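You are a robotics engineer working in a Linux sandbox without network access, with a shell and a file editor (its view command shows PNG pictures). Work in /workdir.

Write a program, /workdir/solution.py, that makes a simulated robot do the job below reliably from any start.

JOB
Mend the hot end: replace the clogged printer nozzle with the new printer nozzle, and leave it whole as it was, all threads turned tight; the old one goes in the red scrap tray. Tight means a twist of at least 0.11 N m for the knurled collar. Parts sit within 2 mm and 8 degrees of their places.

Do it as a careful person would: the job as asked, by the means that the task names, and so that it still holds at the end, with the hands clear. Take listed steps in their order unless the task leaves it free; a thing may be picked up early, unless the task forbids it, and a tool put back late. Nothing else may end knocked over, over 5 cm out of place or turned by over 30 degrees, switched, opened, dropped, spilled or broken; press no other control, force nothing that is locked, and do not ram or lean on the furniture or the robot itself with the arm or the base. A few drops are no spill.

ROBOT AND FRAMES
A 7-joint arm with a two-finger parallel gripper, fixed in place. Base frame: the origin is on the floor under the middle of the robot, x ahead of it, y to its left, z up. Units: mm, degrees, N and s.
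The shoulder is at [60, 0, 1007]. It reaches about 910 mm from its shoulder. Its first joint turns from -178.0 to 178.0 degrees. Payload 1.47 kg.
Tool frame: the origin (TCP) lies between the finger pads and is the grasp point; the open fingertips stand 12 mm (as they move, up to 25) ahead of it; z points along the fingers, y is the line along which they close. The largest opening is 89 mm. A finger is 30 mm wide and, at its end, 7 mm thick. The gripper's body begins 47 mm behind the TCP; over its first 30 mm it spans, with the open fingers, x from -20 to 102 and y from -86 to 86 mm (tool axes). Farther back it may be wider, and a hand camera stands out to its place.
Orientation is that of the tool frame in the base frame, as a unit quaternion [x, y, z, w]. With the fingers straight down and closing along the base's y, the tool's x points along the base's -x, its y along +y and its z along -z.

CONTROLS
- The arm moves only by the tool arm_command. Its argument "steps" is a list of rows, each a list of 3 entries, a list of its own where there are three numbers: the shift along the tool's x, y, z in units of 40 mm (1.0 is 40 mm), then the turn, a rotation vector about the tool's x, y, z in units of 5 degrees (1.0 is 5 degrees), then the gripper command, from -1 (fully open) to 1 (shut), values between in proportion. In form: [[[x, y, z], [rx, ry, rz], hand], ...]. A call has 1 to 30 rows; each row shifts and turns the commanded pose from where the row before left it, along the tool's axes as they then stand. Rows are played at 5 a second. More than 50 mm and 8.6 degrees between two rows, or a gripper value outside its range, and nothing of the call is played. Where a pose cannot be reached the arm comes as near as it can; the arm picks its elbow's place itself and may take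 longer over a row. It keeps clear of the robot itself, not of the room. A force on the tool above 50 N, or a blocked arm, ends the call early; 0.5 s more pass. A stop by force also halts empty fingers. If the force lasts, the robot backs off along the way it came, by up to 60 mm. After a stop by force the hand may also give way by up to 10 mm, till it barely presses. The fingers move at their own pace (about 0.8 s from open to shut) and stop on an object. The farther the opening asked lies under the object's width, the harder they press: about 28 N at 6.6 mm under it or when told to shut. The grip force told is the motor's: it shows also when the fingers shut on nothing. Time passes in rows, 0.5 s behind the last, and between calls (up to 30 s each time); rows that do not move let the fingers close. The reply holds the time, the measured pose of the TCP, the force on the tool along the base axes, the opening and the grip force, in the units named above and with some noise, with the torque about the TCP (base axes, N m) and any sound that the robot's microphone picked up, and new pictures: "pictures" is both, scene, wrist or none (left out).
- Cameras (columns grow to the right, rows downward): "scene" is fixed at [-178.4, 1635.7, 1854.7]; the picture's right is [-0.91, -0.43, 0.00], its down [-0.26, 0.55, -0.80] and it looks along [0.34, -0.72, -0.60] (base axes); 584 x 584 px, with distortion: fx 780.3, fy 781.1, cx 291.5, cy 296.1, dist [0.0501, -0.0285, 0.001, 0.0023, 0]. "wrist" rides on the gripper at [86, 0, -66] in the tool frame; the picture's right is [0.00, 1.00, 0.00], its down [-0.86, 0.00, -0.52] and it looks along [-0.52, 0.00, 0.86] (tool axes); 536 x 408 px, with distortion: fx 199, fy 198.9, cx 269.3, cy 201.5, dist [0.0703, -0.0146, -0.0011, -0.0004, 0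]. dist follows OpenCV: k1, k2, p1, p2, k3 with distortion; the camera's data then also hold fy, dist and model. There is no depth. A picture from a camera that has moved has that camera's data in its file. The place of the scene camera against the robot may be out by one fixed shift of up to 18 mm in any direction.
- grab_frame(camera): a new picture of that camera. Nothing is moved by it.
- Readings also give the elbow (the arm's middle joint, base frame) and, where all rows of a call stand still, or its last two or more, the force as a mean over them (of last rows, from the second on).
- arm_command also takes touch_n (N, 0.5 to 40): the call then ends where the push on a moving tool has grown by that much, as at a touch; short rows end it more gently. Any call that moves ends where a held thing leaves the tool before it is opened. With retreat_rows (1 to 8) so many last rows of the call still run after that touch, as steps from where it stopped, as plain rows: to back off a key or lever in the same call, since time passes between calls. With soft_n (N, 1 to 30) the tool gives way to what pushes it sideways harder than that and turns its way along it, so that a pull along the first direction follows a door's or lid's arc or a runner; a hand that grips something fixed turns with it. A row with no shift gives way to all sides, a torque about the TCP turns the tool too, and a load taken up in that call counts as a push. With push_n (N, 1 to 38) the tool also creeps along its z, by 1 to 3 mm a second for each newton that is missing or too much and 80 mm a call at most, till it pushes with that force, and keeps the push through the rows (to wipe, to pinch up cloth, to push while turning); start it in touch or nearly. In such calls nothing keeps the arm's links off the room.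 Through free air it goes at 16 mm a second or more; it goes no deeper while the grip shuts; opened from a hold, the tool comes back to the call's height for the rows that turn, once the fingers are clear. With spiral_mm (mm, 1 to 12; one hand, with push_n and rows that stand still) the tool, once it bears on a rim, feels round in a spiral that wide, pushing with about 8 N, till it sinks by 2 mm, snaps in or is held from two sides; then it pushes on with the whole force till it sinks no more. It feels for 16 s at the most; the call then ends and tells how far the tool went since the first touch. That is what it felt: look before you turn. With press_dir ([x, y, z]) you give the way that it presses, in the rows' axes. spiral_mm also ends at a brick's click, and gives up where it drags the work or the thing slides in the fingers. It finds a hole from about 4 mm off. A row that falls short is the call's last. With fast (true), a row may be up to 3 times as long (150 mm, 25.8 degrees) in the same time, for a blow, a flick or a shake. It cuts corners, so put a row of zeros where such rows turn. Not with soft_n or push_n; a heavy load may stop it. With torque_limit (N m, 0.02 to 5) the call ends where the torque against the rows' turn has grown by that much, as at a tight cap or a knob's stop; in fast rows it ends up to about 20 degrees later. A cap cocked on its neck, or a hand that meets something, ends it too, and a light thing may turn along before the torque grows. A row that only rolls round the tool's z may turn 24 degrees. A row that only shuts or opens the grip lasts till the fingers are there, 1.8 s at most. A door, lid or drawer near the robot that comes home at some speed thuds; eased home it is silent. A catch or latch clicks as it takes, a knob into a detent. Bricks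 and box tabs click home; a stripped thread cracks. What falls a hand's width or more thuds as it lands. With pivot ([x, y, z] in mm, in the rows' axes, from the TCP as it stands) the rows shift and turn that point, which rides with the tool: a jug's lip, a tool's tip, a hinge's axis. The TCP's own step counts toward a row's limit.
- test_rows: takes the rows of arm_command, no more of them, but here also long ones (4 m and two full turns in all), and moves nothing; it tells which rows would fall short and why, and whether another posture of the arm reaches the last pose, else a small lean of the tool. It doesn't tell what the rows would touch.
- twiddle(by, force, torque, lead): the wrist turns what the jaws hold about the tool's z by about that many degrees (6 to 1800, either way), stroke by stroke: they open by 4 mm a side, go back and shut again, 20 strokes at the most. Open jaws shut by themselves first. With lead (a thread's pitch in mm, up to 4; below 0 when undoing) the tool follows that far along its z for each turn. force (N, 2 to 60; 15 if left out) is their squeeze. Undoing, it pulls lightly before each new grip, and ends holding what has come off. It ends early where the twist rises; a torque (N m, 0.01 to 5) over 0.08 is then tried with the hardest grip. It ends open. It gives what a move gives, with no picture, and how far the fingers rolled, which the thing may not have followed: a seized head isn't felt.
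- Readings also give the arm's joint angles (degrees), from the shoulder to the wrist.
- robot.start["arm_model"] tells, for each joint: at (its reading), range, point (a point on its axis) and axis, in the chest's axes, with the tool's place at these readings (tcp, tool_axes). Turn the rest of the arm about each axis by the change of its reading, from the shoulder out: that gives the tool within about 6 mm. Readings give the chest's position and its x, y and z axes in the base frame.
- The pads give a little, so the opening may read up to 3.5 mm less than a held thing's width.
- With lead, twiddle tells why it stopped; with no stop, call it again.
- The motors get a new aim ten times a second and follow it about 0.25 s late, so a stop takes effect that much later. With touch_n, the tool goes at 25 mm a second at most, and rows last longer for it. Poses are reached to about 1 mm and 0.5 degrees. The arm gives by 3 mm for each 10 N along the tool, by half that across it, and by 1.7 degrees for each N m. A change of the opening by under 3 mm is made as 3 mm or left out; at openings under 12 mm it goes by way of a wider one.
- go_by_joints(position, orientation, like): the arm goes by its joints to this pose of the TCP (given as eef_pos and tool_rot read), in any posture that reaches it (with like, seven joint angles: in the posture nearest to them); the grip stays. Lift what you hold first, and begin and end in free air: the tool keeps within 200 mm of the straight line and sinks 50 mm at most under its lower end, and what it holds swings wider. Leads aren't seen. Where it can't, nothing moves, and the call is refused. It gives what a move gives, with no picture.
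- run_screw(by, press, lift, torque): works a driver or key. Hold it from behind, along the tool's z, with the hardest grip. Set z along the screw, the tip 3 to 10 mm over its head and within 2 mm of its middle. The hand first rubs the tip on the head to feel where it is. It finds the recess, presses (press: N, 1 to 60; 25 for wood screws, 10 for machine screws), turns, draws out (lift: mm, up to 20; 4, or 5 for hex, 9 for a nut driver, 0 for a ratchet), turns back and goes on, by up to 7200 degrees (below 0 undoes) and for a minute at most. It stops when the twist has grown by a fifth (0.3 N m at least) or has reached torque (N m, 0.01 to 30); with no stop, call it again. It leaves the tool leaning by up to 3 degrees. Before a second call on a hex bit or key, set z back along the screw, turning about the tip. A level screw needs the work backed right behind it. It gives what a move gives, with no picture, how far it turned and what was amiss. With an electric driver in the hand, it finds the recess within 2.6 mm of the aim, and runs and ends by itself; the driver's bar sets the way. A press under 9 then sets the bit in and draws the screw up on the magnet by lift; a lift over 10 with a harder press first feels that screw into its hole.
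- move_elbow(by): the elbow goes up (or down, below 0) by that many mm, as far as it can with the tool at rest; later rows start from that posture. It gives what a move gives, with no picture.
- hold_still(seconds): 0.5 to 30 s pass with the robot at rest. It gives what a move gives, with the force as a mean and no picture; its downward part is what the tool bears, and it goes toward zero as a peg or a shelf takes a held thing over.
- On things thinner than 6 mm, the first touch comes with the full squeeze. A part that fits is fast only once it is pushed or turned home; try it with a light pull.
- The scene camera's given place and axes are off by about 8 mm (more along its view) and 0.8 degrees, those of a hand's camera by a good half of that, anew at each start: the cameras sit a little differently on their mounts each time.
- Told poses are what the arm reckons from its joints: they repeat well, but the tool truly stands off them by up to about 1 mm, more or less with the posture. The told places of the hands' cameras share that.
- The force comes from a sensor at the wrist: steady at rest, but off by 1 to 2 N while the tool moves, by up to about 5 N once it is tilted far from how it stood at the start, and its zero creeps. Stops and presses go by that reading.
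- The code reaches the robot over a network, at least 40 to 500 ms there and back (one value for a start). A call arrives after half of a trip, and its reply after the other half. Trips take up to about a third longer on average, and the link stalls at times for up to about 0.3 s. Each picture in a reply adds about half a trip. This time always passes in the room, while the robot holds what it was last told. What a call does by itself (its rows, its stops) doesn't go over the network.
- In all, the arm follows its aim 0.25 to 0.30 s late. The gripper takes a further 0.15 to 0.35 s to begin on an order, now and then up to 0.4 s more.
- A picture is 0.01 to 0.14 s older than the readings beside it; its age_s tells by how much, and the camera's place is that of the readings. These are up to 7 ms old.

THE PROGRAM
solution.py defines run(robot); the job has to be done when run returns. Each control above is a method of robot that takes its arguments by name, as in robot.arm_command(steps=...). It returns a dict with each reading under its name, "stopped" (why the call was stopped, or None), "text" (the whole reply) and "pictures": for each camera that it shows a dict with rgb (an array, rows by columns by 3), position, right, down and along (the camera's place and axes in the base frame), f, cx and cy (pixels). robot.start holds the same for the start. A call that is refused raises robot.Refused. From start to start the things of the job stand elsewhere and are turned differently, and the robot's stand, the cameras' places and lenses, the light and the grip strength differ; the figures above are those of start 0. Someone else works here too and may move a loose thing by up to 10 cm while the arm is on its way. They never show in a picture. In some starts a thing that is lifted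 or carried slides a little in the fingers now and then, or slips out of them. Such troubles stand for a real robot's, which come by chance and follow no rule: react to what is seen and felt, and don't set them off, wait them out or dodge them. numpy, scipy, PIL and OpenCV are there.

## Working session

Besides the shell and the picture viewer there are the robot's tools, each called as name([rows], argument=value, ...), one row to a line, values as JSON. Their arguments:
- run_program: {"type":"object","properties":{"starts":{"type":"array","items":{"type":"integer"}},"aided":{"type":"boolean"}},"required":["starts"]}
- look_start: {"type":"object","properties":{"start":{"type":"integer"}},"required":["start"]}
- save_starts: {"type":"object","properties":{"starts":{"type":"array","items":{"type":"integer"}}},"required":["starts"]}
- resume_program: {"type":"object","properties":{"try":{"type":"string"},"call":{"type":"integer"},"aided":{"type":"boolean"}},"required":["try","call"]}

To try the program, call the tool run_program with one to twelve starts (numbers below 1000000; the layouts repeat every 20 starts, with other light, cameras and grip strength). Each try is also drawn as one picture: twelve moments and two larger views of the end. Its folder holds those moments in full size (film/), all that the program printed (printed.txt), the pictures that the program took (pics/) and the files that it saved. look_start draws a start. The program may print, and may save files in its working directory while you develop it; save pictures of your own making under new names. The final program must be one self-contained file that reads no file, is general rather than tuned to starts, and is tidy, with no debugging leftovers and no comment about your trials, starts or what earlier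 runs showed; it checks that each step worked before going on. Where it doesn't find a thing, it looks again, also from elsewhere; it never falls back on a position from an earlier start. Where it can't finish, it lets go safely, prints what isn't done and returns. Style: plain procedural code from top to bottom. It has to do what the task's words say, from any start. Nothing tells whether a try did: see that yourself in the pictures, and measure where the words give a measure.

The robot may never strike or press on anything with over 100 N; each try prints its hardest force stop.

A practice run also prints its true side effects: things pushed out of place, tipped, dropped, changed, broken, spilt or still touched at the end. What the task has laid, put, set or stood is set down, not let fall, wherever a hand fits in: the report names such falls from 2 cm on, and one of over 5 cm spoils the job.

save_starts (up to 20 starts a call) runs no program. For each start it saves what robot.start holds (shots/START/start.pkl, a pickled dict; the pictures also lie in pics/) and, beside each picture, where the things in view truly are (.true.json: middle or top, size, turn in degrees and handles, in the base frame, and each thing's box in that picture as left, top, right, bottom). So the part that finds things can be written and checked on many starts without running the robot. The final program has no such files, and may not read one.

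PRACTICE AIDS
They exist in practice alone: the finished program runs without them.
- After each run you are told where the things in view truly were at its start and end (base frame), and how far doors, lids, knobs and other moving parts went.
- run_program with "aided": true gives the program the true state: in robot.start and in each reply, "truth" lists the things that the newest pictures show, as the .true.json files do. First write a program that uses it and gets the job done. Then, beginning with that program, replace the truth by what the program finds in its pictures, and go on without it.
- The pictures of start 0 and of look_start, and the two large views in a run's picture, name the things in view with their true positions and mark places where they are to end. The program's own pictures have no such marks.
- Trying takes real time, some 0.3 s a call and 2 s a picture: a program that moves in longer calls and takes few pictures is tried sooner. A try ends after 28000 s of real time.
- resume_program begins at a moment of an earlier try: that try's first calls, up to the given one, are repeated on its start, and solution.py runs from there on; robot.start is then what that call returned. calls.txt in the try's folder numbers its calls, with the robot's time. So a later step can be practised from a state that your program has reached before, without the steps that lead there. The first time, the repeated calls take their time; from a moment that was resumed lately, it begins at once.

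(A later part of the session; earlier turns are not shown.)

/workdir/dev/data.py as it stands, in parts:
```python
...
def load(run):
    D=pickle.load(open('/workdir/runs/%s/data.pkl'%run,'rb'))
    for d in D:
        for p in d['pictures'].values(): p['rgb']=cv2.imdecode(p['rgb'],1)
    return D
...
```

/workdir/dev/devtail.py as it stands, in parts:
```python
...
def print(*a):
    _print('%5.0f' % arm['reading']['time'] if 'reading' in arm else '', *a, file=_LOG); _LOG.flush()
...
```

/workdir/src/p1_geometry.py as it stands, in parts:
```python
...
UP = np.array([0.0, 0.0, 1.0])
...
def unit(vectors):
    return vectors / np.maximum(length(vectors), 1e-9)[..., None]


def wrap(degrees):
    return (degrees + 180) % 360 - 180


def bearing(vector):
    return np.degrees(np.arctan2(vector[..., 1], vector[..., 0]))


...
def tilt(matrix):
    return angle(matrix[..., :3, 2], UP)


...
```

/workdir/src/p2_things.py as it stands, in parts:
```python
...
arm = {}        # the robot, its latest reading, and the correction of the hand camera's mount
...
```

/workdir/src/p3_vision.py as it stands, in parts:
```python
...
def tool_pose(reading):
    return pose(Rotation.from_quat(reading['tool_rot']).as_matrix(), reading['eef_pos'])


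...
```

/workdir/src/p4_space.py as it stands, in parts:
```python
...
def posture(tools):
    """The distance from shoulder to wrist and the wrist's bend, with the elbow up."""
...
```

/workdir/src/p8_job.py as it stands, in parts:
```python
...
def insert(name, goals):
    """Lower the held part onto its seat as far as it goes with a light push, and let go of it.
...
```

```bash
cd /workdir; cat src/p3_vision.py; cat dev/build.sh dev/dbuild.sh dev/exp.sh dev/ed.py
```

```text
# ---------------------------------------------------------------- pictures

def tool_pose(reading):
    return pose(Rotation.from_quat(reading['tool_rot']).as_matrix(), reading['eef_pos'])


def make_view(reading, camera):
    """A white-balanced picture with its camera and the state of the hand."""
    picture = reading['pictures'][camera]
    rgb = picture['rgb'].astype(np.float32)
    sample = rgb[::4, ::4].reshape(-1, 3)
    level = sample.mean(1)
    sample = sample[(level > 50) & (level < 220) & (np.ptp(sample, axis=1) < 0.35 * level)]
    if len(sample) > 100:
        rgb /= np.median(sample / sample.mean(1, keepdims=True), axis=0)
    axes = np.array([picture['right'], picture['down'], picture['along']], float).T
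    return {'rgb': rgb, 'on hand': camera == 'wrist', 'tool': tool_pose(reading), 'gap': reading['finger_gap'],
            'told': pose(Rotation.from_matrix(axes).as_matrix(), picture['position']),
            'focal': np.array([picture['f'], picture.get('fy', picture['f'])]),
            'centre': np.array([picture['cx'], picture['cy']]),
            'dist': np.array(picture.get('dist', np.zeros(5)), float), 'slopes': {}}


def camera_pose(view):
    return view['tool'] @ arm['mount'] if view['on hand'] else view['told']


def project(view, points):
    """Pixels of points; those far outside the field of view are pulled in to just outside it."""
    camera = camera_pose(view)
    local = (points - camera[:3, 3]) @ camera[:3, :3]
    flat = local[..., :2] / np.maximum(local[..., 2:], 1.0)
    flat = flat / np.maximum(length(flat) / 1.9, 1)[..., None]
    x, y = flat[..., 0], flat[..., 1]
    k1, k2, p1, p2, k3 = view['dist']
    r2 = x * x + y * y
    radial = 1 + r2 * (k1 + r2 * (k2 + r2 * k3))
    bent = np.stack([x * radial + 2 * p1 * x * y + p2 * (r2 + 2 * x * x),
                     y * radial + p1 * (r2 + 2 * y * y) + 2 * p2 * x * y], -1)
    return bent * view['focal'] + view['centre']


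def point_at_height(view, pixel, height):
    """Where a pixel's ray meets a level plane, or None."""
    bent = ((pixel - view['centre']) / view['focal']).reshape(1, 1, 2)
    camera = camera_pose(view)
    ray = camera[:3, :3] @ np.r_[cv2.undistortPoints(bent, np.eye(3), view['dist']).ravel(), 1]
    return camera[:3, 3] + ray * (height - camera[2, 3]) / ray[2] if ray[2] < -0.2 else None


def in_sight(view, points, margin=1.5):
    """Which points lie in the picture and are not behind the hand."""
    pixels = project(view, points)
    seen = np.all((pixels > 3) & (pixels < np.array(view['rgb'].shape[1::-1]) - 4), axis=1)
    if view['on hand']:
        to_tool = inverse(view['tool'])
        eye = apply(to_tool, camera_pose(view)[:3, 3])
        rays = (apply(to_tool, points) - eye)[:, None] + 1e-9
        boxes = hand_boxes(view['gap'])
        a, b = (boxes[:, 0] - margin - eye) / rays, (boxes[:, 1] + margin - eye) / rays
        enter, leave = np.minimum(a, b).max(-1), np.maximum(a, b).min(-1)
        seen &= ~np.any((enter < leave) & (enter < 1) & (leave > 0), axis=1)
    return seen


def slopes(view, colour):
    """Gradients over the picture of a colour's contrasts."""
    if colour not in view['slopes']:
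        contrasts = [cv2.GaussianBlur(view['rgb'] @ np.float32(weights), (0, 0), 0.7) for weights in COLOURS[colour][0]]
        view['slopes'][colour] = [np.dstack([cv2.Scharr(contrast, -1, 1, 0), cv2.Scharr(contrast, -1, 0, 1)]) / 32
                                  for contrast in contrasts]
    return view['slopes'][colour]


def has_colour(rgb, colour):
    """Which pixels are of a colour."""
    hue, saturation, value = cv2.split(cv2.cvtColor(rgb, cv2.COLOR_RGB2HSV))
    _, hues, saturations, chromas = COLOURS[colour]
    mask = (hue - hues[0]) % 360 < hues[1] - hues[0]
    for measure, (low, high) in ((saturation, saturations), (saturation * value, chromas)):
        mask &= (measure >= low) & (measure <= high)
    return mask


def likeness(rgb, colour, size):
    """Where a top view looks like a thing of a colour and a size (pixels).

    Steel parts are told by edges that run in all directions on a plain ground.
    """
    if colour != 'steel':
        near, around = (cv2.GaussianBlur(np.float32(has_colour(rgb, colour)), (0, 0), sigma) for sigma in (size / 3, size))
        return near - around
    plain = cv2.erode(np.uint8(has_colour(rgb, colour)), np.ones((5, 5)))
    dx, dy = (cv2.Scharr(np.log(rgb.max(2) + 25), -1, *order) * plain / 32 for order in ((1, 0), (0, 1)))
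    xx, xy, yy = (cv2.GaussianBlur(product, (0, 0), size / 3) for product in (dx * dx, dx * dy, dy * dy))
    return 3 * np.sqrt(np.maximum((xx + yy) / 2 - np.hypot((xx - yy) / 2, xy), 0))


# ---------------------------------------------------------------- outlines

def border(view, solid, place):
    """Points about 1.5 pixels apart on a convex solid's silhouette, with their outward normals."""
    pixels = project(view, apply(place, solid))
    hull = cv2.convexHull(np.float32(pixels), returnPoints=False)[:, 0]
    ahead = np.roll(hull, -1)
    sides = np.maximum(length(pixels[ahead] - pixels[hull]), 1e-6)
    ends = np.cumsum(sides)
    along = np.linspace(0, ends[-1], int(np.clip(ends[-1] / 1.5, 4, 200)), endpoint=False)
    side = np.searchsorted(ends, along, 'right')
    step = solid[ahead[side]] - solid[hull[side]]
    points = solid[ahead[side]] - step * ((ends[side] - along) / sides[side])[:, None]
    tangent = unit(project(view, apply(place, points + 0.01 * step)) - project(view, apply(place, points)))
    return points, tangent[:, ::-1] * (1, -1)


def outline(view, name, place):
    """The visible outline of a thing as a list of (colour, points in the thing's frame, normals)."""
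    covered = np.zeros(view['rgb'].shape[:2], np.uint8)
    limit = np.array(covered.shape[::-1]) - 1
    curves = []
    for colour, solids in SHAPES[name]:
        borders = [border(view, solid, place) for solid in solids]
        traces = [project(view, apply(place, points)) for points, _ in borders]
        for trace in traces:
            cv2.fillPoly(covered, [np.int32(trace * 8)], 1, shift=3)
        points, normals = (np.vstack(column) for column in zip(*borders))
        outside = np.clip(np.int32(np.rint(np.vstack(traces) + 1.7 * normals)), 0, limit)
        free = covered[outside[:, 1], outside[:, 0]] == 0
        if colour:
            curves.append((colour, points[free], normals[free]))
    eye = apply(inverse(place), camera_pose(view)[:3, 3])
    for height, radius, facing in RINGS.get(name, ()):
        if unit(eye - (0, 0, height))[2] * facing > 0.25:
            curves.append(('steel', *border(view, turned((height, radius)), place)))
    if name == 'open fingers':
        return curves
    seen = [in_sight(view, apply(place, points)) for _, points, _ in curves]
    return [(colour, points[ok], normals[ok]) for (colour, points, normals), ok in zip(curves, seen) if ok.any()]


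def edge_strength(view, colour, pixels, normals):
    """How strongly the contrast falls along the normals, counting only edges that run the right way."""
    slope = np.array([cv2.remap(field, np.float32(pixels), None, cv2.INTER_CUBIC) for field in slopes(view, colour)])
    fall = -np.sum(slope * normals[:, None], -1)
    fall = np.abs(fall) if colour == 'steel' else np.maximum(fall, 0)
    return np.max(fall * (fall / np.maximum(length(slope), 1e-3)) ** 4, axis=0)


def find_edges(view, name, place, reach):
    """Outline points, their normals, the pixels of the edges near them, and the edges' weights."""
    found = [(np.zeros((0, 3)), np.zeros((0, 2)), np.zeros((0, 2)), np.zeros(0))]
    offsets = np.arange(-reach, reach + 0.1, 0.25)
    for colour, points, normals in outline(view, name, place):
        pixels = project(view, apply(place, points))
        strength = edge_strength(view, colour, pixels[:, None] + offsets[:, None] * normals[:, None], normals)
        peaks = np.zeros_like(strength)
        peaks[:, 1:-1] = strength[:, 1:-1] * (strength[:, 1:-1] >= np.maximum(strength[:, 2:], strength[:, :-2]))
        best = np.argmax(peaks / (1 + (offsets / reach) ** 2), axis=1)
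        weights = np.clip((peaks[np.arange(len(best)), best] - 2) / 4, 0, 1)
        found.append((points, normals, pixels + offsets[best, None] * normals, weights))
    return [np.concatenate(column) for column in zip(*found)]


def support(view, name, place):
    """The share of a thing's visible outline that the picture bears out, all directions counting alike."""
    points, normals, edges, weights = find_edges(view, name, place, 2.0)
    miss = np.sum((project(view, apply(place, points)) - edges) * normals, -1)
    direction = np.int32(np.rint(bearing(normals) / 30)) % 12
    shares = 1 / (np.bincount(direction, minlength=12)[direction] + len(points) / 12)
    return np.sum(shares * weights * np.exp(-(miss / 1.2) ** 4)) / max(shares.sum(), 1e-9) * min(len(points) / 25, 1)


def fit(name, guess, views, play, reaches=(6, 3, 2, 2), axes=np.eye(4), calibrate=False):
    """Move a pose onto the edges in the views.

    play holds the expected shifts (mm) and turns (degrees) along the given axes. With calibrate, the
    hand camera's mount is fitted as well, except along the tool, which views from above don't show.
    """
    pivot = pose(axes[:3, :3], apply(guess, middle(name)))
    relative, mount = inverse(pivot) @ guess, arm['mount']
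    scale = np.r_[play, (6, 6, 0, 1, 1, 1) if calibrate else ()]
    free = np.flatnonzero(scale)

    def placed(x):
        change = x * scale
        if calibrate:
            arm['mount'] = shift(*change[6:9]) @ mount @ turn(*change[9:])
        return pivot @ shift(*change[:3]) @ turn(*change[3:6]) @ relative

    def misses(x):
        place = placed(x)
        return np.concatenate([np.sum((project(view, apply(place, points)) - edges) * normals, -1)
                               for view, (points, normals, edges, _) in zip(views, found)])

    x = np.zeros(len(scale))
    for reach in reaches:
        found = [find_edges(view, name, placed(x), reach) for view in views]
        strengths = np.concatenate([edges[3] for edges in found])
        miss = misses(x)
        jacobian = np.array([(misses(x + 1e-3 * step) - miss) / 1e-3 for step in np.eye(len(x))[free]]).T
        change = np.zeros(len(free))
        for _ in range(6):
            weights = strengths / (1 + ((miss + jacobian @ change) / (0.25 * reach)) ** 2)
            normal = jacobian.T * weights
            change = -np.linalg.solve(normal @ jacobian + np.eye(len(free)), normal @ miss + x[free])
        x[free] += change
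    return placed(x)


def slide(view, name, place, reach):
    """Shift a pose on the level by up to reach pixels to where its outline matches best: (score, pose)."""
    step = max(1.0, reach / 14)
    span = np.arange(-reach, reach + 0.1, step)
    shifts = np.stack(np.meshgrid(span, span), -1).reshape(-1, 2)
    total, count = np.zeros(len(shifts)), 0
    for colour, points, normals in outline(view, name, place):
        pixels = project(view, apply(place, points[::2]))
        strength = edge_strength(view, colour, pixels[:, None] + shifts, normals[::2])
        total += np.sum(strength / (strength + 4), axis=0)
        count += len(pixels)
    centre = apply(place, middle(name))
    moved = point_at_height(view, project(view, centre) + shifts[np.argmax(total)], centre[2])
    if moved is None:
        return 0.0, place
    return total.max() / max(count, 8), shift(*(moved - centre)) @ place


def resting_poses(name):
    """The ways a thing can rest on the level z = 0, with its coloured part over the origin."""
    poses = []
    for lean in RESTS.get(name, (0,)) + PROPPED.get(name, ()):
        round_way = lean in (0, 180) and name in SEAT and name != 'duct'
        for heading in (0,) if round_way else range(0, 180 if lean in (0, 180) else 360, 15):
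            rest = turn(z=heading) @ turn(x=lean)
            centre = apply(rest, np.vstack(SHAPES[name][0][1])).mean(0)
            poses.append(shift(-centre[0], -centre[1], -apply(rest, corners(name))[:, 2].min()) @ rest)
    return poses


def likely_spots(view, colour, solids, area, count):
    """Points of an area (frame, x range, y range) at which a view may show some solids, the best first."""
    frame, xs, ys = area
    low, high = np.vstack(solids).min(0), np.vstack(solids).max(0)
    step = max(1.5, (xs[1] - xs[0]) / 500)
    size = max(high[1] - low[1], 20) / step
    x, y = np.meshgrid(np.arange(*xs, step), np.arange(*ys, step))
    points = apply(frame, np.dstack([x, y, np.full(x.shape, (low[2] + high[2]) / 2)]))
    top = cv2.remap(view['rgb'], np.float32(project(view, points)), None, cv2.INTER_LINEAR,
                    borderMode=cv2.BORDER_REPLICATE)
    score = likeness(top, colour, size)
    peaks = (score >= cv2.dilate(score, np.ones((int(size), int(size))))) & (score > 0.04)
    spots = points[peaks][np.argsort(-score[peaks])]
    return spots[in_sight(view, spots, margin=4)][:count] if len(spots) else []


def colouring(view, name, place):
    """One if the picture has a thing's colour well within its outline, down to nought if it hasn't."""
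    colour, solids = SHAPES[name][0]
    inner = apply(place, np.vstack([0.65 * solid + 0.35 * solid.mean(0) for solid in solids]))
    rgb = cv2.remap(view['rgb'], np.float32(project(view, inner))[None], None, cv2.INTER_LINEAR)
    seen = in_sight(view, inner)
    return min(np.sum(has_colour(rgb, colour) & seen) / max(0.35 * seen.sum(), 1), 1)


def agreement(views, name, place):
    """How well the views that have a thing in sight bear out its outline and colour."""
    probes = apply(place, corners(name)[::3])
    shares = np.array([in_sight(view, probes).mean() for view in views])
    return shares @ [support(view, name, place) * colouring(view, name, place) for view in views] / max(shares.sum(), 0.8)


def candidates(name, views, area, count=6):
    """Places in an area where the views show a thing at rest, as (agreement, pose), the best first."""
    found = []
    for view in views:
        layers = SHAPES[name][::2]
        for spot in [spot for layer in layers for spot in likely_spots(view, *layer, area, count)]:
            doubt = 16 if name in SEAT else 30
            reach = max(4.0, doubt * view['focal'][0] / length(spot - camera_pose(view)[:3, 3]))
            tries = [slide(view, name, shift(spot[0], spot[1], area[0][2, 3]) @ rest, reach)
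                     for rest in resting_poses(name)]
            for _, place in sorted(tries, key=lambda entry: -entry[0])[:4]:
                place = fit(name, place, views, (10, 10, 0.5, 0, 0, 20), (4, 2, 2))
                found.append((agreement(views, name, place), place))
    return sorted(found, key=lambda entry: -entry[0])


def odd_poses(name, views, centre):
    """Poses at any tilt, such as of a part that leans on something, in which some views show it near a point."""
    eyes = np.array([camera_pose(view)[:3, 3] for view in views])
    tries = []
    for lean in range(0, 181, 20):
        for heading in np.linspace(0, 360, int(1 + 17 * np.sin(np.radians(lean))), endpoint=False):
            for spin in range(0, 180, 20 if name == 'duct' else 180):
                place = shift(*centre) @ turn(z=heading) @ turn(x=lean) @ turn(z=spin) @ shift(*-middle(name))
                scores, places = zip(*(slide(view, name, place, 24) for view in views))
                rays = unit(apply(np.array(places), [middle(name)])[:, 0] - eyes)
                across = np.eye(3) - rays[:, :, None] * rays[:, None] + 1e-3 * np.eye(3)
                meeting = np.linalg.solve(across.sum(0), np.einsum('nij,nj->i', across, eyes - centre))
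                tries.append((sum(scores), shift(*meeting) @ place))
    tries.sort(key=lambda entry: -entry[0])
    return [fit(name, place, views, (8, 8, 8, 15, 15, 15), (8, 6, 4, 3, 2, 2)) for _, place in tries[:10]]


#!/bin/bash
# build.sh [extra files]: dev build;  build.sh final: plain
cd /workdir
if [ "$1" = final ]; then cat src/p[1-9]*.py > solution.py; else cat src/p[1-9]*.py dev/devtail.py "$@" > solution.py; fi
python3 -m pyflakes solution.py 2>/dev/null || python3 -c "import ast;ast.parse(open('solution.py').read())"
#!/bin/bash
# dbuild.sh salt share "names" lo hi
cd /workdir
echo "_SALT = $1; _SHARE = ${2:-1}; _WHICH = '${3:-duct sock collar old nozzle new nozzle}'; _RANGE = (${4:-10}, ${5:-280})" > /tmp/salt.py
dev/build.sh dev/drops.py /tmp/salt.py
#!/bin/bash
# exp.sh run call file : dev build that resumes with the state after that call and runs file's experiment()
cd /workdir
python3 - "$@" > /tmp/exp_tail.py <<'P'
import sys,pickle,base64
s=pickle.load(open('/workdir/runs/%s/states.pkl'%sys.argv[1],'rb'))[int(sys.argv[2])]
print(open(sys.argv[3]).read())
print('def _run(robot):\n    _restore(robot, %r)\n    _N[0] = %s\n    experiment()'%(base64.b64encode(s),sys.argv[2]))
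P
dev/build.sh /tmp/exp_tail.py
def sub(p, a, b):
    p='/workdir/src/'+p; s=open(p).read(); assert s.count(a)==1, (p,a,s.count(a)); open(p,'w').write(s.replace(a,b))
def between(p, a, b, new):
    p='/workdir/src/'+p; s=open(p).read(); i=s.index(a); j=s.index(b,i) if b else len(s); open(p,'w').write(s[:i]+new+s[j:])
P1,P2,P3,P4,P5,P6,P7,P8='p1_geometry.py p2_things.py p3_vision.py p4_space.py p5_motion.py p6_finding.py p7_handling.py p8_job.py'.split()
```

```bash
cd /workdir; cat dev/devtail.py dev/drops.py dev/e7.py; cat dev/calls.sh dev/brief.sh dev/log.sh; grep -v TEST runs/025_start3/log.txt | tail -40 | cut -c1-220; grep -c TEST runs/025_start3/log.txt
```

```text
# ---- development wrapper
import pickle as _pk, traceback as _tb, sys as _sys, re as _re, base64 as _b64
np.set_printoptions(suppress=True, linewidth=200)
_run = run; _snap = snap; _DATA = []; _LOG = open('log.txt', 'w'); _print = print; _STATES = {}; _N = [0]
def print(*a):
    _print('%5.0f' % arm['reading']['time'] if 'reading' in arm else '', *a, file=_LOG); _LOG.flush()
def _state():
    return _pk.dumps(({k: p.copy() for k, p in world.items()}, {k: v for k, v in arm.items() if k not in ('robot', 'views', 'reading')}))
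def _restore(robot, blob):
    w, a = _pk.loads(_b64.b64decode(blob)); world.update(w); arm.update(a); arm.update(robot=robot, views=[]); note(robot.start)
class _Proxy:
    def __init__(s, r): s.r = r; s.start = r.start; s.Refused = r.Refused
    def __getattr__(s, n):
        def call(**k):
            _STATES[_N[0]] = _state()
            r = getattr(s.r, n)(**k); _N[0] += 1
            if n != 'test_rows':
                f = _sys._getframe(1); tags = []
                while f and len(tags) < 4: tags.append(f.f_code.co_name); f = f.f_back
                loc = apply(inverse(world['mount']), r['eef_pos']) if 'mount' in world else np.array(r['eef_pos'])
                extra = ' '.join(l for l in r['text'].split('\n') if not _re.match('time|eef_pos|tool_rot|ft_force|mean force|wrist_torque|finger_gap|grasp_force|joint|elbow|chest|pictures|truth', l))
                print('  call', _N[0], '<'.join(tags), len(k.get('steps', [])), {a: b for a, b in k.items() if a not in ('steps', 'pictures')} or '', np.round(loc, 1), 'F', r.get('mean force') or r['ft_force'], 'gap', r['finger_gap'], r['grasp_force'], extra[:300])
            return r
        return call
def snap(camera='wrist'):
    v = _snap(camera); r = dict(arm['reading']); r.pop('text', None)
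    r['pictures'] = {k: dict(p, rgb=cv2.imencode('.png', p['rgb'])[1]) for k, p in r['pictures'].items()}
    f = _sys._getframe(1)
    r.update(tag=f.f_code.co_name + '<' + f.f_back.f_code.co_name, world={k: p.copy() for k, p in world.items()}, mount=arm['mount'], held=arm['held'], heading=arm['heading'])
    _DATA.append(r); print('  pic', len(_DATA) - 1, r['tag'])
    return v
def run(robot):
    try: _run(_Proxy(robot))
    except Exception:
        print(_tb.format_exc()); _print(_tb.format_exc()[-300:])
    finally:
        _pk.dump(_DATA, open('data.pkl', 'wb')); _pk.dump(_STATES, open('states.pkl', 'wb'))


# ---- practice only: let go of carried parts on purpose
import random as _random
_drive = drive; _note_grip = note_grip; _D = {'left': None, 'count': {}, 'rng': None}
def note_grip(name, way):
    _note_grip(name, way)
    if _D['rng'] is None: _D['rng'] = _random.Random(int(arm['robot'].start['pictures']['wrist']['rgb'].sum()) + _SALT)
    key = (name, on_axis(name)); _D['count'][key] = _D['count'].get(key, 0) + 1
    _D['left'] = _D['rng'].uniform(*_RANGE) if _D['count'][key] == 1 and name in _WHICH and _D['rng'].random() < _SHARE else None
def drive(poses, **options):
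    if arm['held'] and _D['left'] is not None:
        pts = np.array([arm['tool'][:3, 3]] + [p[:3, 3] for p in poses]); s = np.cumsum(length(np.diff(pts, axis=0)))
        if s[-1] > _D['left'] and not options:
            k = int(np.searchsorted(s, _D['left'])); _D['left'] = None; at = poses[k] @ arm['held'][1]
            rows = rows_through(poses[:k + 3] + [poses[:k + 3][-1]] * 6)
            for row in rows[max(k - 1, 0):-1]: row[2] = float(np.clip(1 - 2 * (arm['held'][2] + 5) / 89, -1, 1))
            for first in range(0, len(rows), 30): note(arm['robot'].arm_command(steps=rows[first:first + 30]))
            set_gap((1 - arm['grip']) * 89 / 2)
            print('DROP', arm['held'][0], np.round(apply(inverse(world['mount']), at[:3, 3])))
            arm['heard'] = ''; check_hold(); return None
        _D['left'] = max(_D['left'] - s[-1], 0)
    return _drive(poses, **options)
_locate = locate
def locate(name):
    try: _locate(name)
    finally:
        key = {'old nozzle': 'clogged', 'new nozzle': 'new printer'}.get(name, name)
        ts = [t for d in _DATA[-12:] for t in d.get('truth', []) if key in t['name'] and 'centre' in t][-1:]
        loc = lambda p: np.round(apply(inverse(world['mount']), p))
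        print('LOCATED', name, (loc(apply(world[name], middle(name))), round(tilt(world[name]))) if name in world else None, 'true', [(loc(t['centre']), t['tilt']) for t in ts])
def truth_of(name):
    key = {'old nozzle': 'clogged', 'new nozzle': 'new printer'}.get(name, name)
    t = [t for t in _DATA[-1].get('truth', []) if key in t['name'] and 'centre' in t]
    return (np.round(apply(inverse(world['mount']), t[0]['centre'])), t[0]['tilt']) if t else None
_locate = locate
def locate(name):
    try: _locate(name)
    finally: print('LOCATED', name, (np.round(apply(inverse(world['mount']) @ world[name], middle(name))), round(tilt(world[name]))) if name in world else None, 'true', truth_of(name))
def flip(name, leans):
    for lean in leans:
        places = lying_at(name, free_spots(name, 3), (lean,))
        way = plan(name, alike(name), places)
        if not way: print('Error no way', name, lean); return
        take(name, way); put_down(places); locate(name)
def experiment():
    arm['dropped'] = None; arm['failed'] = []
    for name, leans in _FLIPS:
        try: flip(name, leans)
        except RuntimeError as e: print('Error', e); free_hand(); locate(name)
    for text, step, name in STEPS[6:]:
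        if not carry_out(text, step, name): print('Not done', text); break
    else: print('mended')
    free_hand()
#!/bin/bash
# calls.sh run from to
grep -v '  pic ' /workdir/runs/$1/log.txt | sed 's/joints allow a turn[^]]*\]//; s/<run//; s/the force on the tool changed by as much as was asked.*/TOUCH/; s/np.float64//g' | awk -v a=${2:-0} -v b=${3:-99999} '$1>=a && $1<=b' | cut -c1-${4:-230}
#!/bin/bash
for r in "$@"; do echo "== $r"; grep 'DROP\|LOCATED\|Trying\|Not done\|mended\|Error\|TEST\|may not\|take .*tilt [1-9][0-9]' /workdir/runs/$r/log.txt | sed 's/array//g; s/np.float64//g; s/Trying to [^:]*:/!/; s/[][().,]//g; s/  */ /g; s/LOCATED/L/' | awk '{k=$0; sub(/^ *[0-9]+ /,"",k); if (prev ~ /DROP/ && k ~ /slipped/) {prev=k; next}; prev=k; if (seen[k]++<2) print}' | cut -c1-110; done
#!/bin/bash
# log.sh run : compact log
grep -v '  pic \|  call ' /workdir/runs/$1/log.txt | cut -c1-${2:-220}
    stopped = drive(free_route(goal))
                    ~~~~~~~~~~^^^^^^
  File "solution.py", line 691, in free_route
    raise RuntimeError('there is no free way for the hand')
RuntimeError: there is no free way for the hand

During handling of the above exception, another exception occurred:

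Traceback (most recent call last):
  File "solution.py", line 1469, in run
    try: _run(_Proxy(robot))
         ~~~~^^^^^^^^^^^^^^^
  File "solution.py", line 1502, in _run
    experiment()
    ~~~~~~~~~~^^
  File "solution.py", line 1492, in experiment
    except RuntimeError as e: print('Error', e); free_hand(); locate(name)
                                                              ~~~~~~^^^^^^
  File "solution.py", line 1480, in locate
    try: _locate(name)
         ~~~~~~~^^^^^^
  File "solution.py", line 914, in locate
    for place in suspects(name):
                 ~~~~~~~~^^^^^^
  File "solution.py", line 901, in suspects
    for view in lookouts(name):
                ~~~~~~~~^^^^^^
  File "solution.py", line 888, in lookouts
    yield look_at(world[name][:3, 3], 170)
          ~~~~~~~^^^^^^^^^^^^^^^^^^^^^^^^^
  File "solution.py", line 758, in look_at
    travel(tools[np.argmin(costs)], within=5)
    ~~~~~~^^^^^^^^^^^^^^^^^^^^^^^^^^^^^^^^^^^
  File "solution.py", line 697, in travel
    stopped = drive(free_route(goal))
                    ~~~~~~~~~~^^^^^^
  File "solution.py", line 691, in free_route
    raise RuntimeError('there is no free way for the hand')
RuntimeError: there is no free way for the hand

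601
```

```bash
cd /workdir; dev/calls.sh 025_start3 640 730 200 | grep -v TEST | tail -32; grep TEST runs/025_start3/log.txt | head -3 | cut -c1-500; grep TEST runs/025_start3/log.txt | tail -1 | cut -c1-500; python3 - <<'P'
import pickle
d=pickle.load(open('/workdir/runs/025_start3/data.pkl','rb'))
for r in d[-5:]: print(r['time'],r['tag'],r['joint angles'],r['elbow'],r['eef_pos'])
import glob
s=pickle.load(open(sorted(glob.glob('/workdir/shots/*/start.pkl'))[0],'rb'))
print(s['arm_model']); print(s.keys())
P
```

```text
  653   call 291 snap<snap<see_in_hand<hover 1  [225.6  -0.4  52.3] F [0.8, -0.91, -1.97] gap 29.7 4.1 
  654 in hand sock 0.54 3.6 [-1.  -0.1  2.1] [-0.   1.9 -3.8]
  654   call 292 drive<move<set_down<put_down 3 {'touch_n': 6} [225.8  -0.6  46. ] F [0.98, -0.92, -1.84] gap 29.7 4.1 
  656   call 293 drive<lower<set_down<put_down 11 {'touch_n': 2.5} [225.8  -0.1  37.7] F [0.8, -1.0, -0.8] gap 29.7 4.0 stopped in row 6: TOUCH
  657 set down sock -0.1
  657   call 294 set_gap<let_go<set_down<put_down 1  [225.8  -0.1  37.7] F [0.84, -0.88, -1.1] gap 58.3 0.1 
  658   call 295 drive<move<let_go<set_down 7  [225.7  -1.   82.9] F [0.72, -0.77, -1.6] gap 58.3 0.0 
  660   call 296 set_gap<locate<locate<flip 1  [225.6  -1.   82.9] F [0.75, -0.81, -1.74] gap 88.8 0.1 
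  662   call 298 drive<travel<seen_on_axis<locate 16  [ -0.4  -0.9 135.7] F [0.06, -0.09, -0.03] gap 88.8 0.0 
  666   call 299 snap<snap<seen_on_axis<locate 1  [ -0.4  -0.9 135.7] F [0.06, -0.34, -0.21] gap 88.8 0.1 
  666 on axis sock [0.08 0.17 0.11 0.1  0.09 0.04 0.04 0.05 0.04 0.05] [-0.  -0.   4.7]
  666   call 301 drive<travel<look_at<lookouts 15  [194.7  -0.2 204.1] F [-0.21, 0.08, -0.1] gap 88.8 0.1 
  670   call 302 snap<snap<look_at<lookouts 1  [194.7  -0.2 204.1] F [-0.22, 0.27, -0.15] gap 88.8 0.1 
  671   call 304 drive<travel<look_at<inspect 10  [238.3  -0.6 113.5] F [-0.02, -0.26, -0.29] gap 88.8 0.0 
  674   call 305 snap<snap<look_at<inspect 1  [238.3  -0.6 113.5] F [-0.24, -0.33, -0.11] gap 88.8 0.0 
  675   call 307 drive<travel<look_at<inspect 12  [232.4  13.5 114.4] F [0.04, -0.25, -0.18] gap 88.8 0.0 
  678   call 308 snap<snap<look_at<inspect 1  [232.5  13.5 114.4] F [0.02, -0.22, -0.14] gap 88.8 0.1 
  678 inspect sock [219.  -1.  14.] [(0.99, 180, 1), (0.99, 180, 0), (0.99, 180, 2), (0.95, 180, 9)]
  678 LOCATED sock (array([219.,  -0.,  14.]), 180) true (array([219.,  -0.,  13.]), 180)
  678 take duct 3.72 tilt 0 lean 30.0 [ 0.   5.2 26.5] 89
  678   call 310 drive<travel<reach_round<take 30  [-84.2  -1.8  92.5] F [1.3, 0.0, -0.3] gap 88.8 0.1 
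  715   call 311 drive<travel<reach_round<take 9  [-129.6   -4.5   68.5] F [1.12, 0.47, -0.71] gap 88.8 0.1 
  718   call 312 set_gap<reach_round<take<flip 1  [-129.7   -4.5   68.7] F [1.08, 0.39, -0.62] gap 88.8 0.0 
  718   call 313 snap<snap<reach_round<take 1  [-129.7   -4.5   68.6] F [1.08, 0.32, -0.62] gap 88.8 0.1 
  719 refit duct 0.99 [-0.5 -0.6 -0.2]
  719   call 314 drive<move<reach_round<take 13 {'touch_n': 4} [-130.5   -5.2   25.9] F [1.23, 0.59, -0.55] gap 88.8 0.0 
  722   call 315 drive<move<reach_round<take 3 {'touch_n': 4} [-129.2   -5.5   26.1] F [1.36, 0.31, -0.86] gap 88.8 0.0 
  724   call 316 snap<snap<reach_round<take 1  [-129.2   -5.5   26.1] F [1.35, 0.34, -0.88] gap 88.8 0.1 
  724 refit duct 0.96 [-0.1 -0.  -0.4]
  724   call 317 set_gap<take<flip<experiment 1  [-129.2   -5.5   26.3] F [1.3, 0.32, -0.78] gap 76.7 28.1 
  726 Error there is no free way for the hand
  726   call 596 drive<travel<hover<put_down 30  [   0.3 -129.3   56.5] F [-0.6, -0.2, -0.2] gap 76.7 27.6 
  726 TEST would fall short: row 6, 7, 8, 9, 10, 11, 12, 13, 14, 15, 16, 17, 18, 19, 20, 21 (row 6: the arm would meet the robot's body; short by 0.0 mm and 16.0 degrees; another posture of the arm reaches the last pose)
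  726 TEST would fall short: row 6, 7, 8, 9, 10, 11, 12, 13, 14, 15, 16, 17, 18, 19, 20, 21 (row 6: the arm would meet the robot's body; short by 0.0 mm and 16.0 degrees; another posture of the arm reaches the last pose)
  726 TEST would fall short: row 7, 8, 9, 10, 11, 12, 13, 14, 15, 16, 17, 18, 19, 20, 21, 22 (row 7: the arm would meet the robot's body; short by 0.0 mm and 19.0 degrees; another posture of the arm reaches the last pose)
  774 TEST would fall short: row 4, 5, 6, 7, 21, 22, 23, 24, 25, 26, 27, 28, 29 (row 4: joint 6 at its end (1 is at the shoulder); short by 46.0 mm and 0.0 degrees; another posture of the arm reaches the last pose)
678.5 look_at<inspect [36.4, 31.1, -37.8, 103.0, -156.9, -53.8, 33.6] [230.1, 85.1, 1237.1] [473.6, 67.0, 845.2]
719.1 reach_round<take [86.1, 59.4, -51.8, 76.1, -154.4, -42.4, -136.4] [119.9, 265.0, 1127.8] [456.7, 429.2, 799.4]
724.3 reach_round<take [85.8, 63.1, -50.0, 76.9, -153.3, -38.3, -135.8] [120.2, 273.0, 1109.2] [455.7, 428.7, 756.9]
760.1 see_in_hand<hover [68.0, 64.6, -55.7, 78.7, -102.4, -65.3, 85.2] [204.0, 240.9, 1105.9] [451.2, 425.6, 774.7]
774.2 seen_on_axis<locate [70.2, 59.2, -68.4, 78.4, -125.3, -78.1, 91.6] [195.1, 230.0, 1140.1] [460.9, 299.9, 866.6]
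{'at': [74.53, -27.61, -0.58, 136.53, -0.34, 71.11, -106.0], 'range': [[-175.0, 175.0], [-116.0, 118.0], [-175.0, 175.0], [-3.0, 181.0], [-175.0, 175.0], [-95.0, 178.0], [-175.0, 175.0]], 'point': [[60.0, 0.0, 0.0], [60.0, 0.0, 0.0], [23.8, -130.9, 259.6], [36.7, -86.2, 284.0], [132.7, 249.5, 246.2], [132.7, 249.5, 246.2], [153.5, 322.5, 149.2]], 'axis': [[0.0, 0.0, 1.0], [-0.9638, 0.2667, 0.0], [-0.1236, -0.4466, 0.8861], [-0.9613, 0.2754, 0.0047], [0.259, 0.9098, -0.3243], [-0.9619, 0.2735, -0.001], [0.0007, -0.0008, -1.0]], 'slides': [False, False, False, False, False, False, False], 'tcp': [153.6, 322.4, -0.6], 'tool_axes': [[-1.0, -0.0022, -0.0007], [-0.0022, 1.0, -0.0008], [0.0007, -0.0008, -1.0]]}
dict_keys(['stopped', 'text', 'time', 'eef_pos', 'tool_rot', 'ft_force', 'wrist_torque', 'finger_gap', 'grasp_force', 'joint angles', 'elbow', 'chest position', 'chest axes', 'pictures', 'arm_model'])
```

```bash
cd /workdir; ls runs | tail -22 | tr '\n' ' '; cat dev/lib.py | head -40; python3 - <<'P'
import pickle,sys
sys.path.insert(0,'/workdir/dev')
src=''.join(open('/workdir/src/'+f).read() for f in sorted(__import__('os').listdir('/workdir/src')) if f.endswith('.py'))
exec(src)
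np.set_printoptions(suppress=True,linewidth=200)
arm['shoulder']=np.array([60,0,1007.])
d=pickle.load(open('/workdir/runs/025_start3/data.pkl','rb'))
for r in d:
    t=tool_pose(r)
    if 180-tilt(t)>15 or abs(r['joint angles'][4])>60: print(round(r['time']),r['tag'][:22],np.round(r['joint angles']).astype(int),'lean',round(180-tilt(t)),'dir',round(wrap(bearing(t[:3,2])-bearing(t[:3,3]-arm['shoulder']))),np.round(posture(t)))
P
```

```text
015_start3 015_start6 016_start10 017_start0 017_start1 017_start2 017_start4 018_start11 018_start13 018_start2 018_start5 018_start9 019_start35 019_start36 019_start37 019_start38 020_start35 021_start35 022_start37 023_start35 024_start0 025_start3 import sys,glob,json,pickle,time
sys.path.insert(0,'/workdir/dev')
for _f in sorted(glob.glob('/workdir/src/p[1-9]*.py')): exec(compile(open(_f).read(),_f,'exec'))
from data import load,sheet,T,RUNS
np.set_printoptions(precision=2,suppress=True,linewidth=170)
def draw(view,items,box=None,scale=2):
    im=np.uint8(np.clip(view['rgb'],0,255)); im=cv2.resize(im,None,fx=scale,fy=scale,interpolation=cv2.INTER_CUBIC)
    for name,place in items:
        for c,p,n in outline(view,name,place):
            for q in project(view,apply(place,p)): cv2.circle(im,tuple(np.int32(np.rint((q+.5)*scale-.5)).tolist()),1 if scale>2 else 0,(0,255,0),-1)
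    if box is not None:
        c=(project(view,box[0])+.5)*scale; h=box[1]*scale
        im=cv2.getRectSubPix(im,(2*h,2*h),(float(round(c[0]))+.5,float(round(c[1]))+.5))
    return im
def trueH(d):
    t=T(d,'duct'); return shift(t['centre'][0],t['centre'][1],730)@turn(z=t['yaw'])
274 reach_round<take [  31   46   49  131 -111   96  154] lean 70 dir -55 [356.  69.]
279 reach_round<take [  34   49   46  130 -113   97  157] lean 70 dir -54 [362.  70.]
315 look_at<inspect [ -8  31  77 130 -71  57 -66] lean 25 dir -57 [363.  34.]
324 look_at<inspect [-62  33  78 142 -50  23  -4] lean 20 dir 34 [313.  20.]
342 look_at<inspect [ 12  31  74 124 -55  73 -33] lean 25 dir -100 [394.  52.]
355 look_at<inspect [-47  34  99 133 -69  57 -88] lean 25 dir -38 [347.  32.]
392 look_at<inspect [-73  41  85 143 -56  30  -5] lean 20 dir 38 [305.  23.]
399 look_at<inspect [-58  40  90 140 -84  50 -90] lean 25 dir -27 [302.  18.]
411 look_at<inspect [-81  20 123 149 -16  69  12] lean 25 dir -176 [296.  58.]
416 look_at<inspect [-72  30 133 157 -38  71 -15] lean 25 dir -122 [243.  53.]
434 look_at<inspect [-94  -7 109 143  48  28 -85] lean 20 dir 42 [312.  25.]
444 look_at<inspect [-83 -24  96 138  71  43  82] lean 25 dir 40 [320.  25.]
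456 look_at<lookouts [-84 -28 137  93  36  53 -49] lean 20 dir 26 [527.  46.]
467 look_at<inspect [-59 -24 138 118 -13  40 -88] lean 25 dir -74 [437.  45.]
481 look_at<inspect [-55 -20 135 125 -17  39 -85] lean 25 dir -74 [409.  43.]
490 look_at<lookouts [-99 -46 134  68  40  60 -25] lean 20 dir 6 [595.  52.]
496 look_at<inspect [-99 -18 134 130  51  27 -66] lean 20 dir 24 [370.  20.]
502 look_at<inspect [ -85  -29  128  121    0   29 -116] lean 25 dir -55 [427.  36.]
517 look_at<inspect [-37 -25  39 157  15  70 -13] lean 25 dir 178 [254.  57.]
524 look_at<inspect [-58 -34  94 147  14  68 136] lean 40 dir -139 [305.  61.]
535 look_at<inspect [ 11 -20  20 157   6  68  -6] lean 25 dir -180 [259.  57.]
543 look_at<inspect [  5   4  58 146 -21  70 168] lean 40 dir -138 [306.  61.]
555 reach_round<take [  29   28    7  116 -128  -27   79] lean 30 dir 36 [324.  22.]
559 reach_round<take [  22   33   14  119 -122  -20   70] lean 30 dir 35 [326.  21.]
566 see_in_hand<hover [  70   69  -34   51 -157  -78  136] lean 15 dir -143 [483.  53.]
577 seen_on_axis<locate [  56   46  -35   75 -153  -68  109] lean 0 dir 162 [439.  47.]
581 look_at<lookouts [  71   43  -35   69 -156  -74  128] lean 0 dir -8 [455.  54.]
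585 look_at<inspect [  72   46  -34   80 -154  -62  124] lean 0 dir 173 [423.  42.]
591 look_at<inspect [ 108   48  -61   97 -152  -44   44] lean 25 dir -56 [372.  33.]
599 reach_round<take [  93   69  -72   90 -132  -78  105] lean 20 dir -137 [412.  52.]
604 reach_round<take [  92   72  -69   90 -130  -74  103] lean 20 dir -137 [407.  48.]
611 see_in_hand<hover [  -1   55  -25  107 -109  -80   18] lean 55 dir 81 [359.  62.]
624 seen_on_axis<locate [  61   48  -45   76 -145  -69  103] lean 0 dir 8 [437.  46.]
628 look_at<lookouts [  54   29  -53   99 -154  -65   83] lean 0 dir -151 [374.  50.]
632 look_at<inspect [  48   30  -51  110 -151  -54   73] lean 0 dir -145 [328.  38.]
636 look_at<inspect [  39   29  -40  106 -158  -53   35] lean 0 dir -168 [343.  39.]
643 reach_round<take [  60   43  -54  106 -155  -52   87] lean 15 dir -103 [343.  39.]
647 reach_round<take [  59   47  -51  107 -152  -48   86] lean 15 dir -103 [339.  34.]
654 see_in_hand<hover [   4   46  -26  113 -112  -70   20] lean 45 dir 79 [338.  52.]
666 seen_on_axis<locate [  61   48  -45   77 -146  -69  104] lean 0 dir -18 [436.  46.]
671 look_at<lookouts [  53   28  -54   98 -156  -67   84] lean 0 dir -150 [381.  52.]
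675 look_at<inspect [  45   32  -49  108 -150  -54   72] lean 0 dir -99 [339.  38.]
678 look_at<inspect [  36   31  -38  103 -157  -54   34] lean 0 dir -9 [353.  38.]
719 reach_round<take [  86   59  -52   76 -154  -42 -136] lean 30 dir -48 [437.  30.]
724 reach_round<take [  86   63  -50   77 -153  -38 -136] lean 30 dir -48 [439.  29.]
760 see_in_hand<hover [  68   65  -56   79 -102  -65   85] lean 20 dir 43 [444.  26.]
774 seen_on_axis<locate [  70   59  -68   78 -125  -78   92] lean 0 dir 143 [438.  47.]
```

```bash
cd /workdir; python3 - <<'P'
exec(open('/workdir/dev/lib.py').read())
arm['shoulder']=np.array([60,0,1007.])
import os
def off(r):
    t=tool_pose(r); w=t[:3,3]-247*t[:3,2]-arm['shoulder']; e=np.array(r['elbow'])-arm['shoulder']
    side=unit(np.cross(UP,w)); up=np.cross(unit(w),side)
    return np.degrees(np.arctan2(e@side,e@up))
for run in ['018_start11','018_start13','018_start2','018_start5','018_start9','017_start0','017_start1','025_start3']:
    f='/workdir/runs/%s/data.pkl'%run
    if not os.path.exists(f): continue
    d=pickle.load(open(f,'rb'))
    print(run,[int(off(r)) for r in d[::max(len(d)//22,1)]])
P
grep -n "move_elbow\|go_by_joints" -r runs/*/calls.txt | head -5
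```

```text
018_start11 [0, 6, 1, 1, 5, 7, 1, -13, 0, -4, 1, -1, -1, -8, -7, -4, -13, -2, 14, -6, 16, -31]
018_start13 [-2, -4, -4, -18, -20, -10, -18, -19, -7, -24, 27, 10, 4, 6, 15, 17, 9, 1, -1, -6, -12, -13]
018_start2 [-7, -7, -1, 0, -18, -9, -23, -16, -12, -10, -22, -13, -1, -9, -10, -30, -20, -22, -39, -34, -26, -34, -27, -50, -32]
018_start5 [6, 7, -48, -3, -2, 1, -4, -11, -2, -7, -9, -14, -2, -10, -9, -5, -9, -13, -17, -23, -2, -15, -11]
018_start9 [-1, -3, -15, 7, 8, -13, -31, -22, -28, -46, -52, -51, -46, -63, -63, -73, -77, -74, -77, -76, -84, -75, -83, -86]
017_start0 [0, 0, 14, 1, 7, 1, -1, 0, -2, -13, -6, -8, -10, 4, -21, 0, 0, 7, 0, -15, -33, -34, 50, 30, 60, 55, 34]
017_start1 [0, 0, 22, 1, 1, 4, 0, 4, -2, 0, -8, -3, -9, 0, -17, -11, -20, 2, -29, -21, -29, 6, -41, -35, -41, -34]
025_start3 [-34, -39, -32, -32, -51, -30, -35, -15, -56, -42, -16, 30, 8, 21, 15, 12, 16, 14, 34, -3, -14, 22, 20, 60, 18, 23, 16, 31, 29, 21, 37, 41]
```

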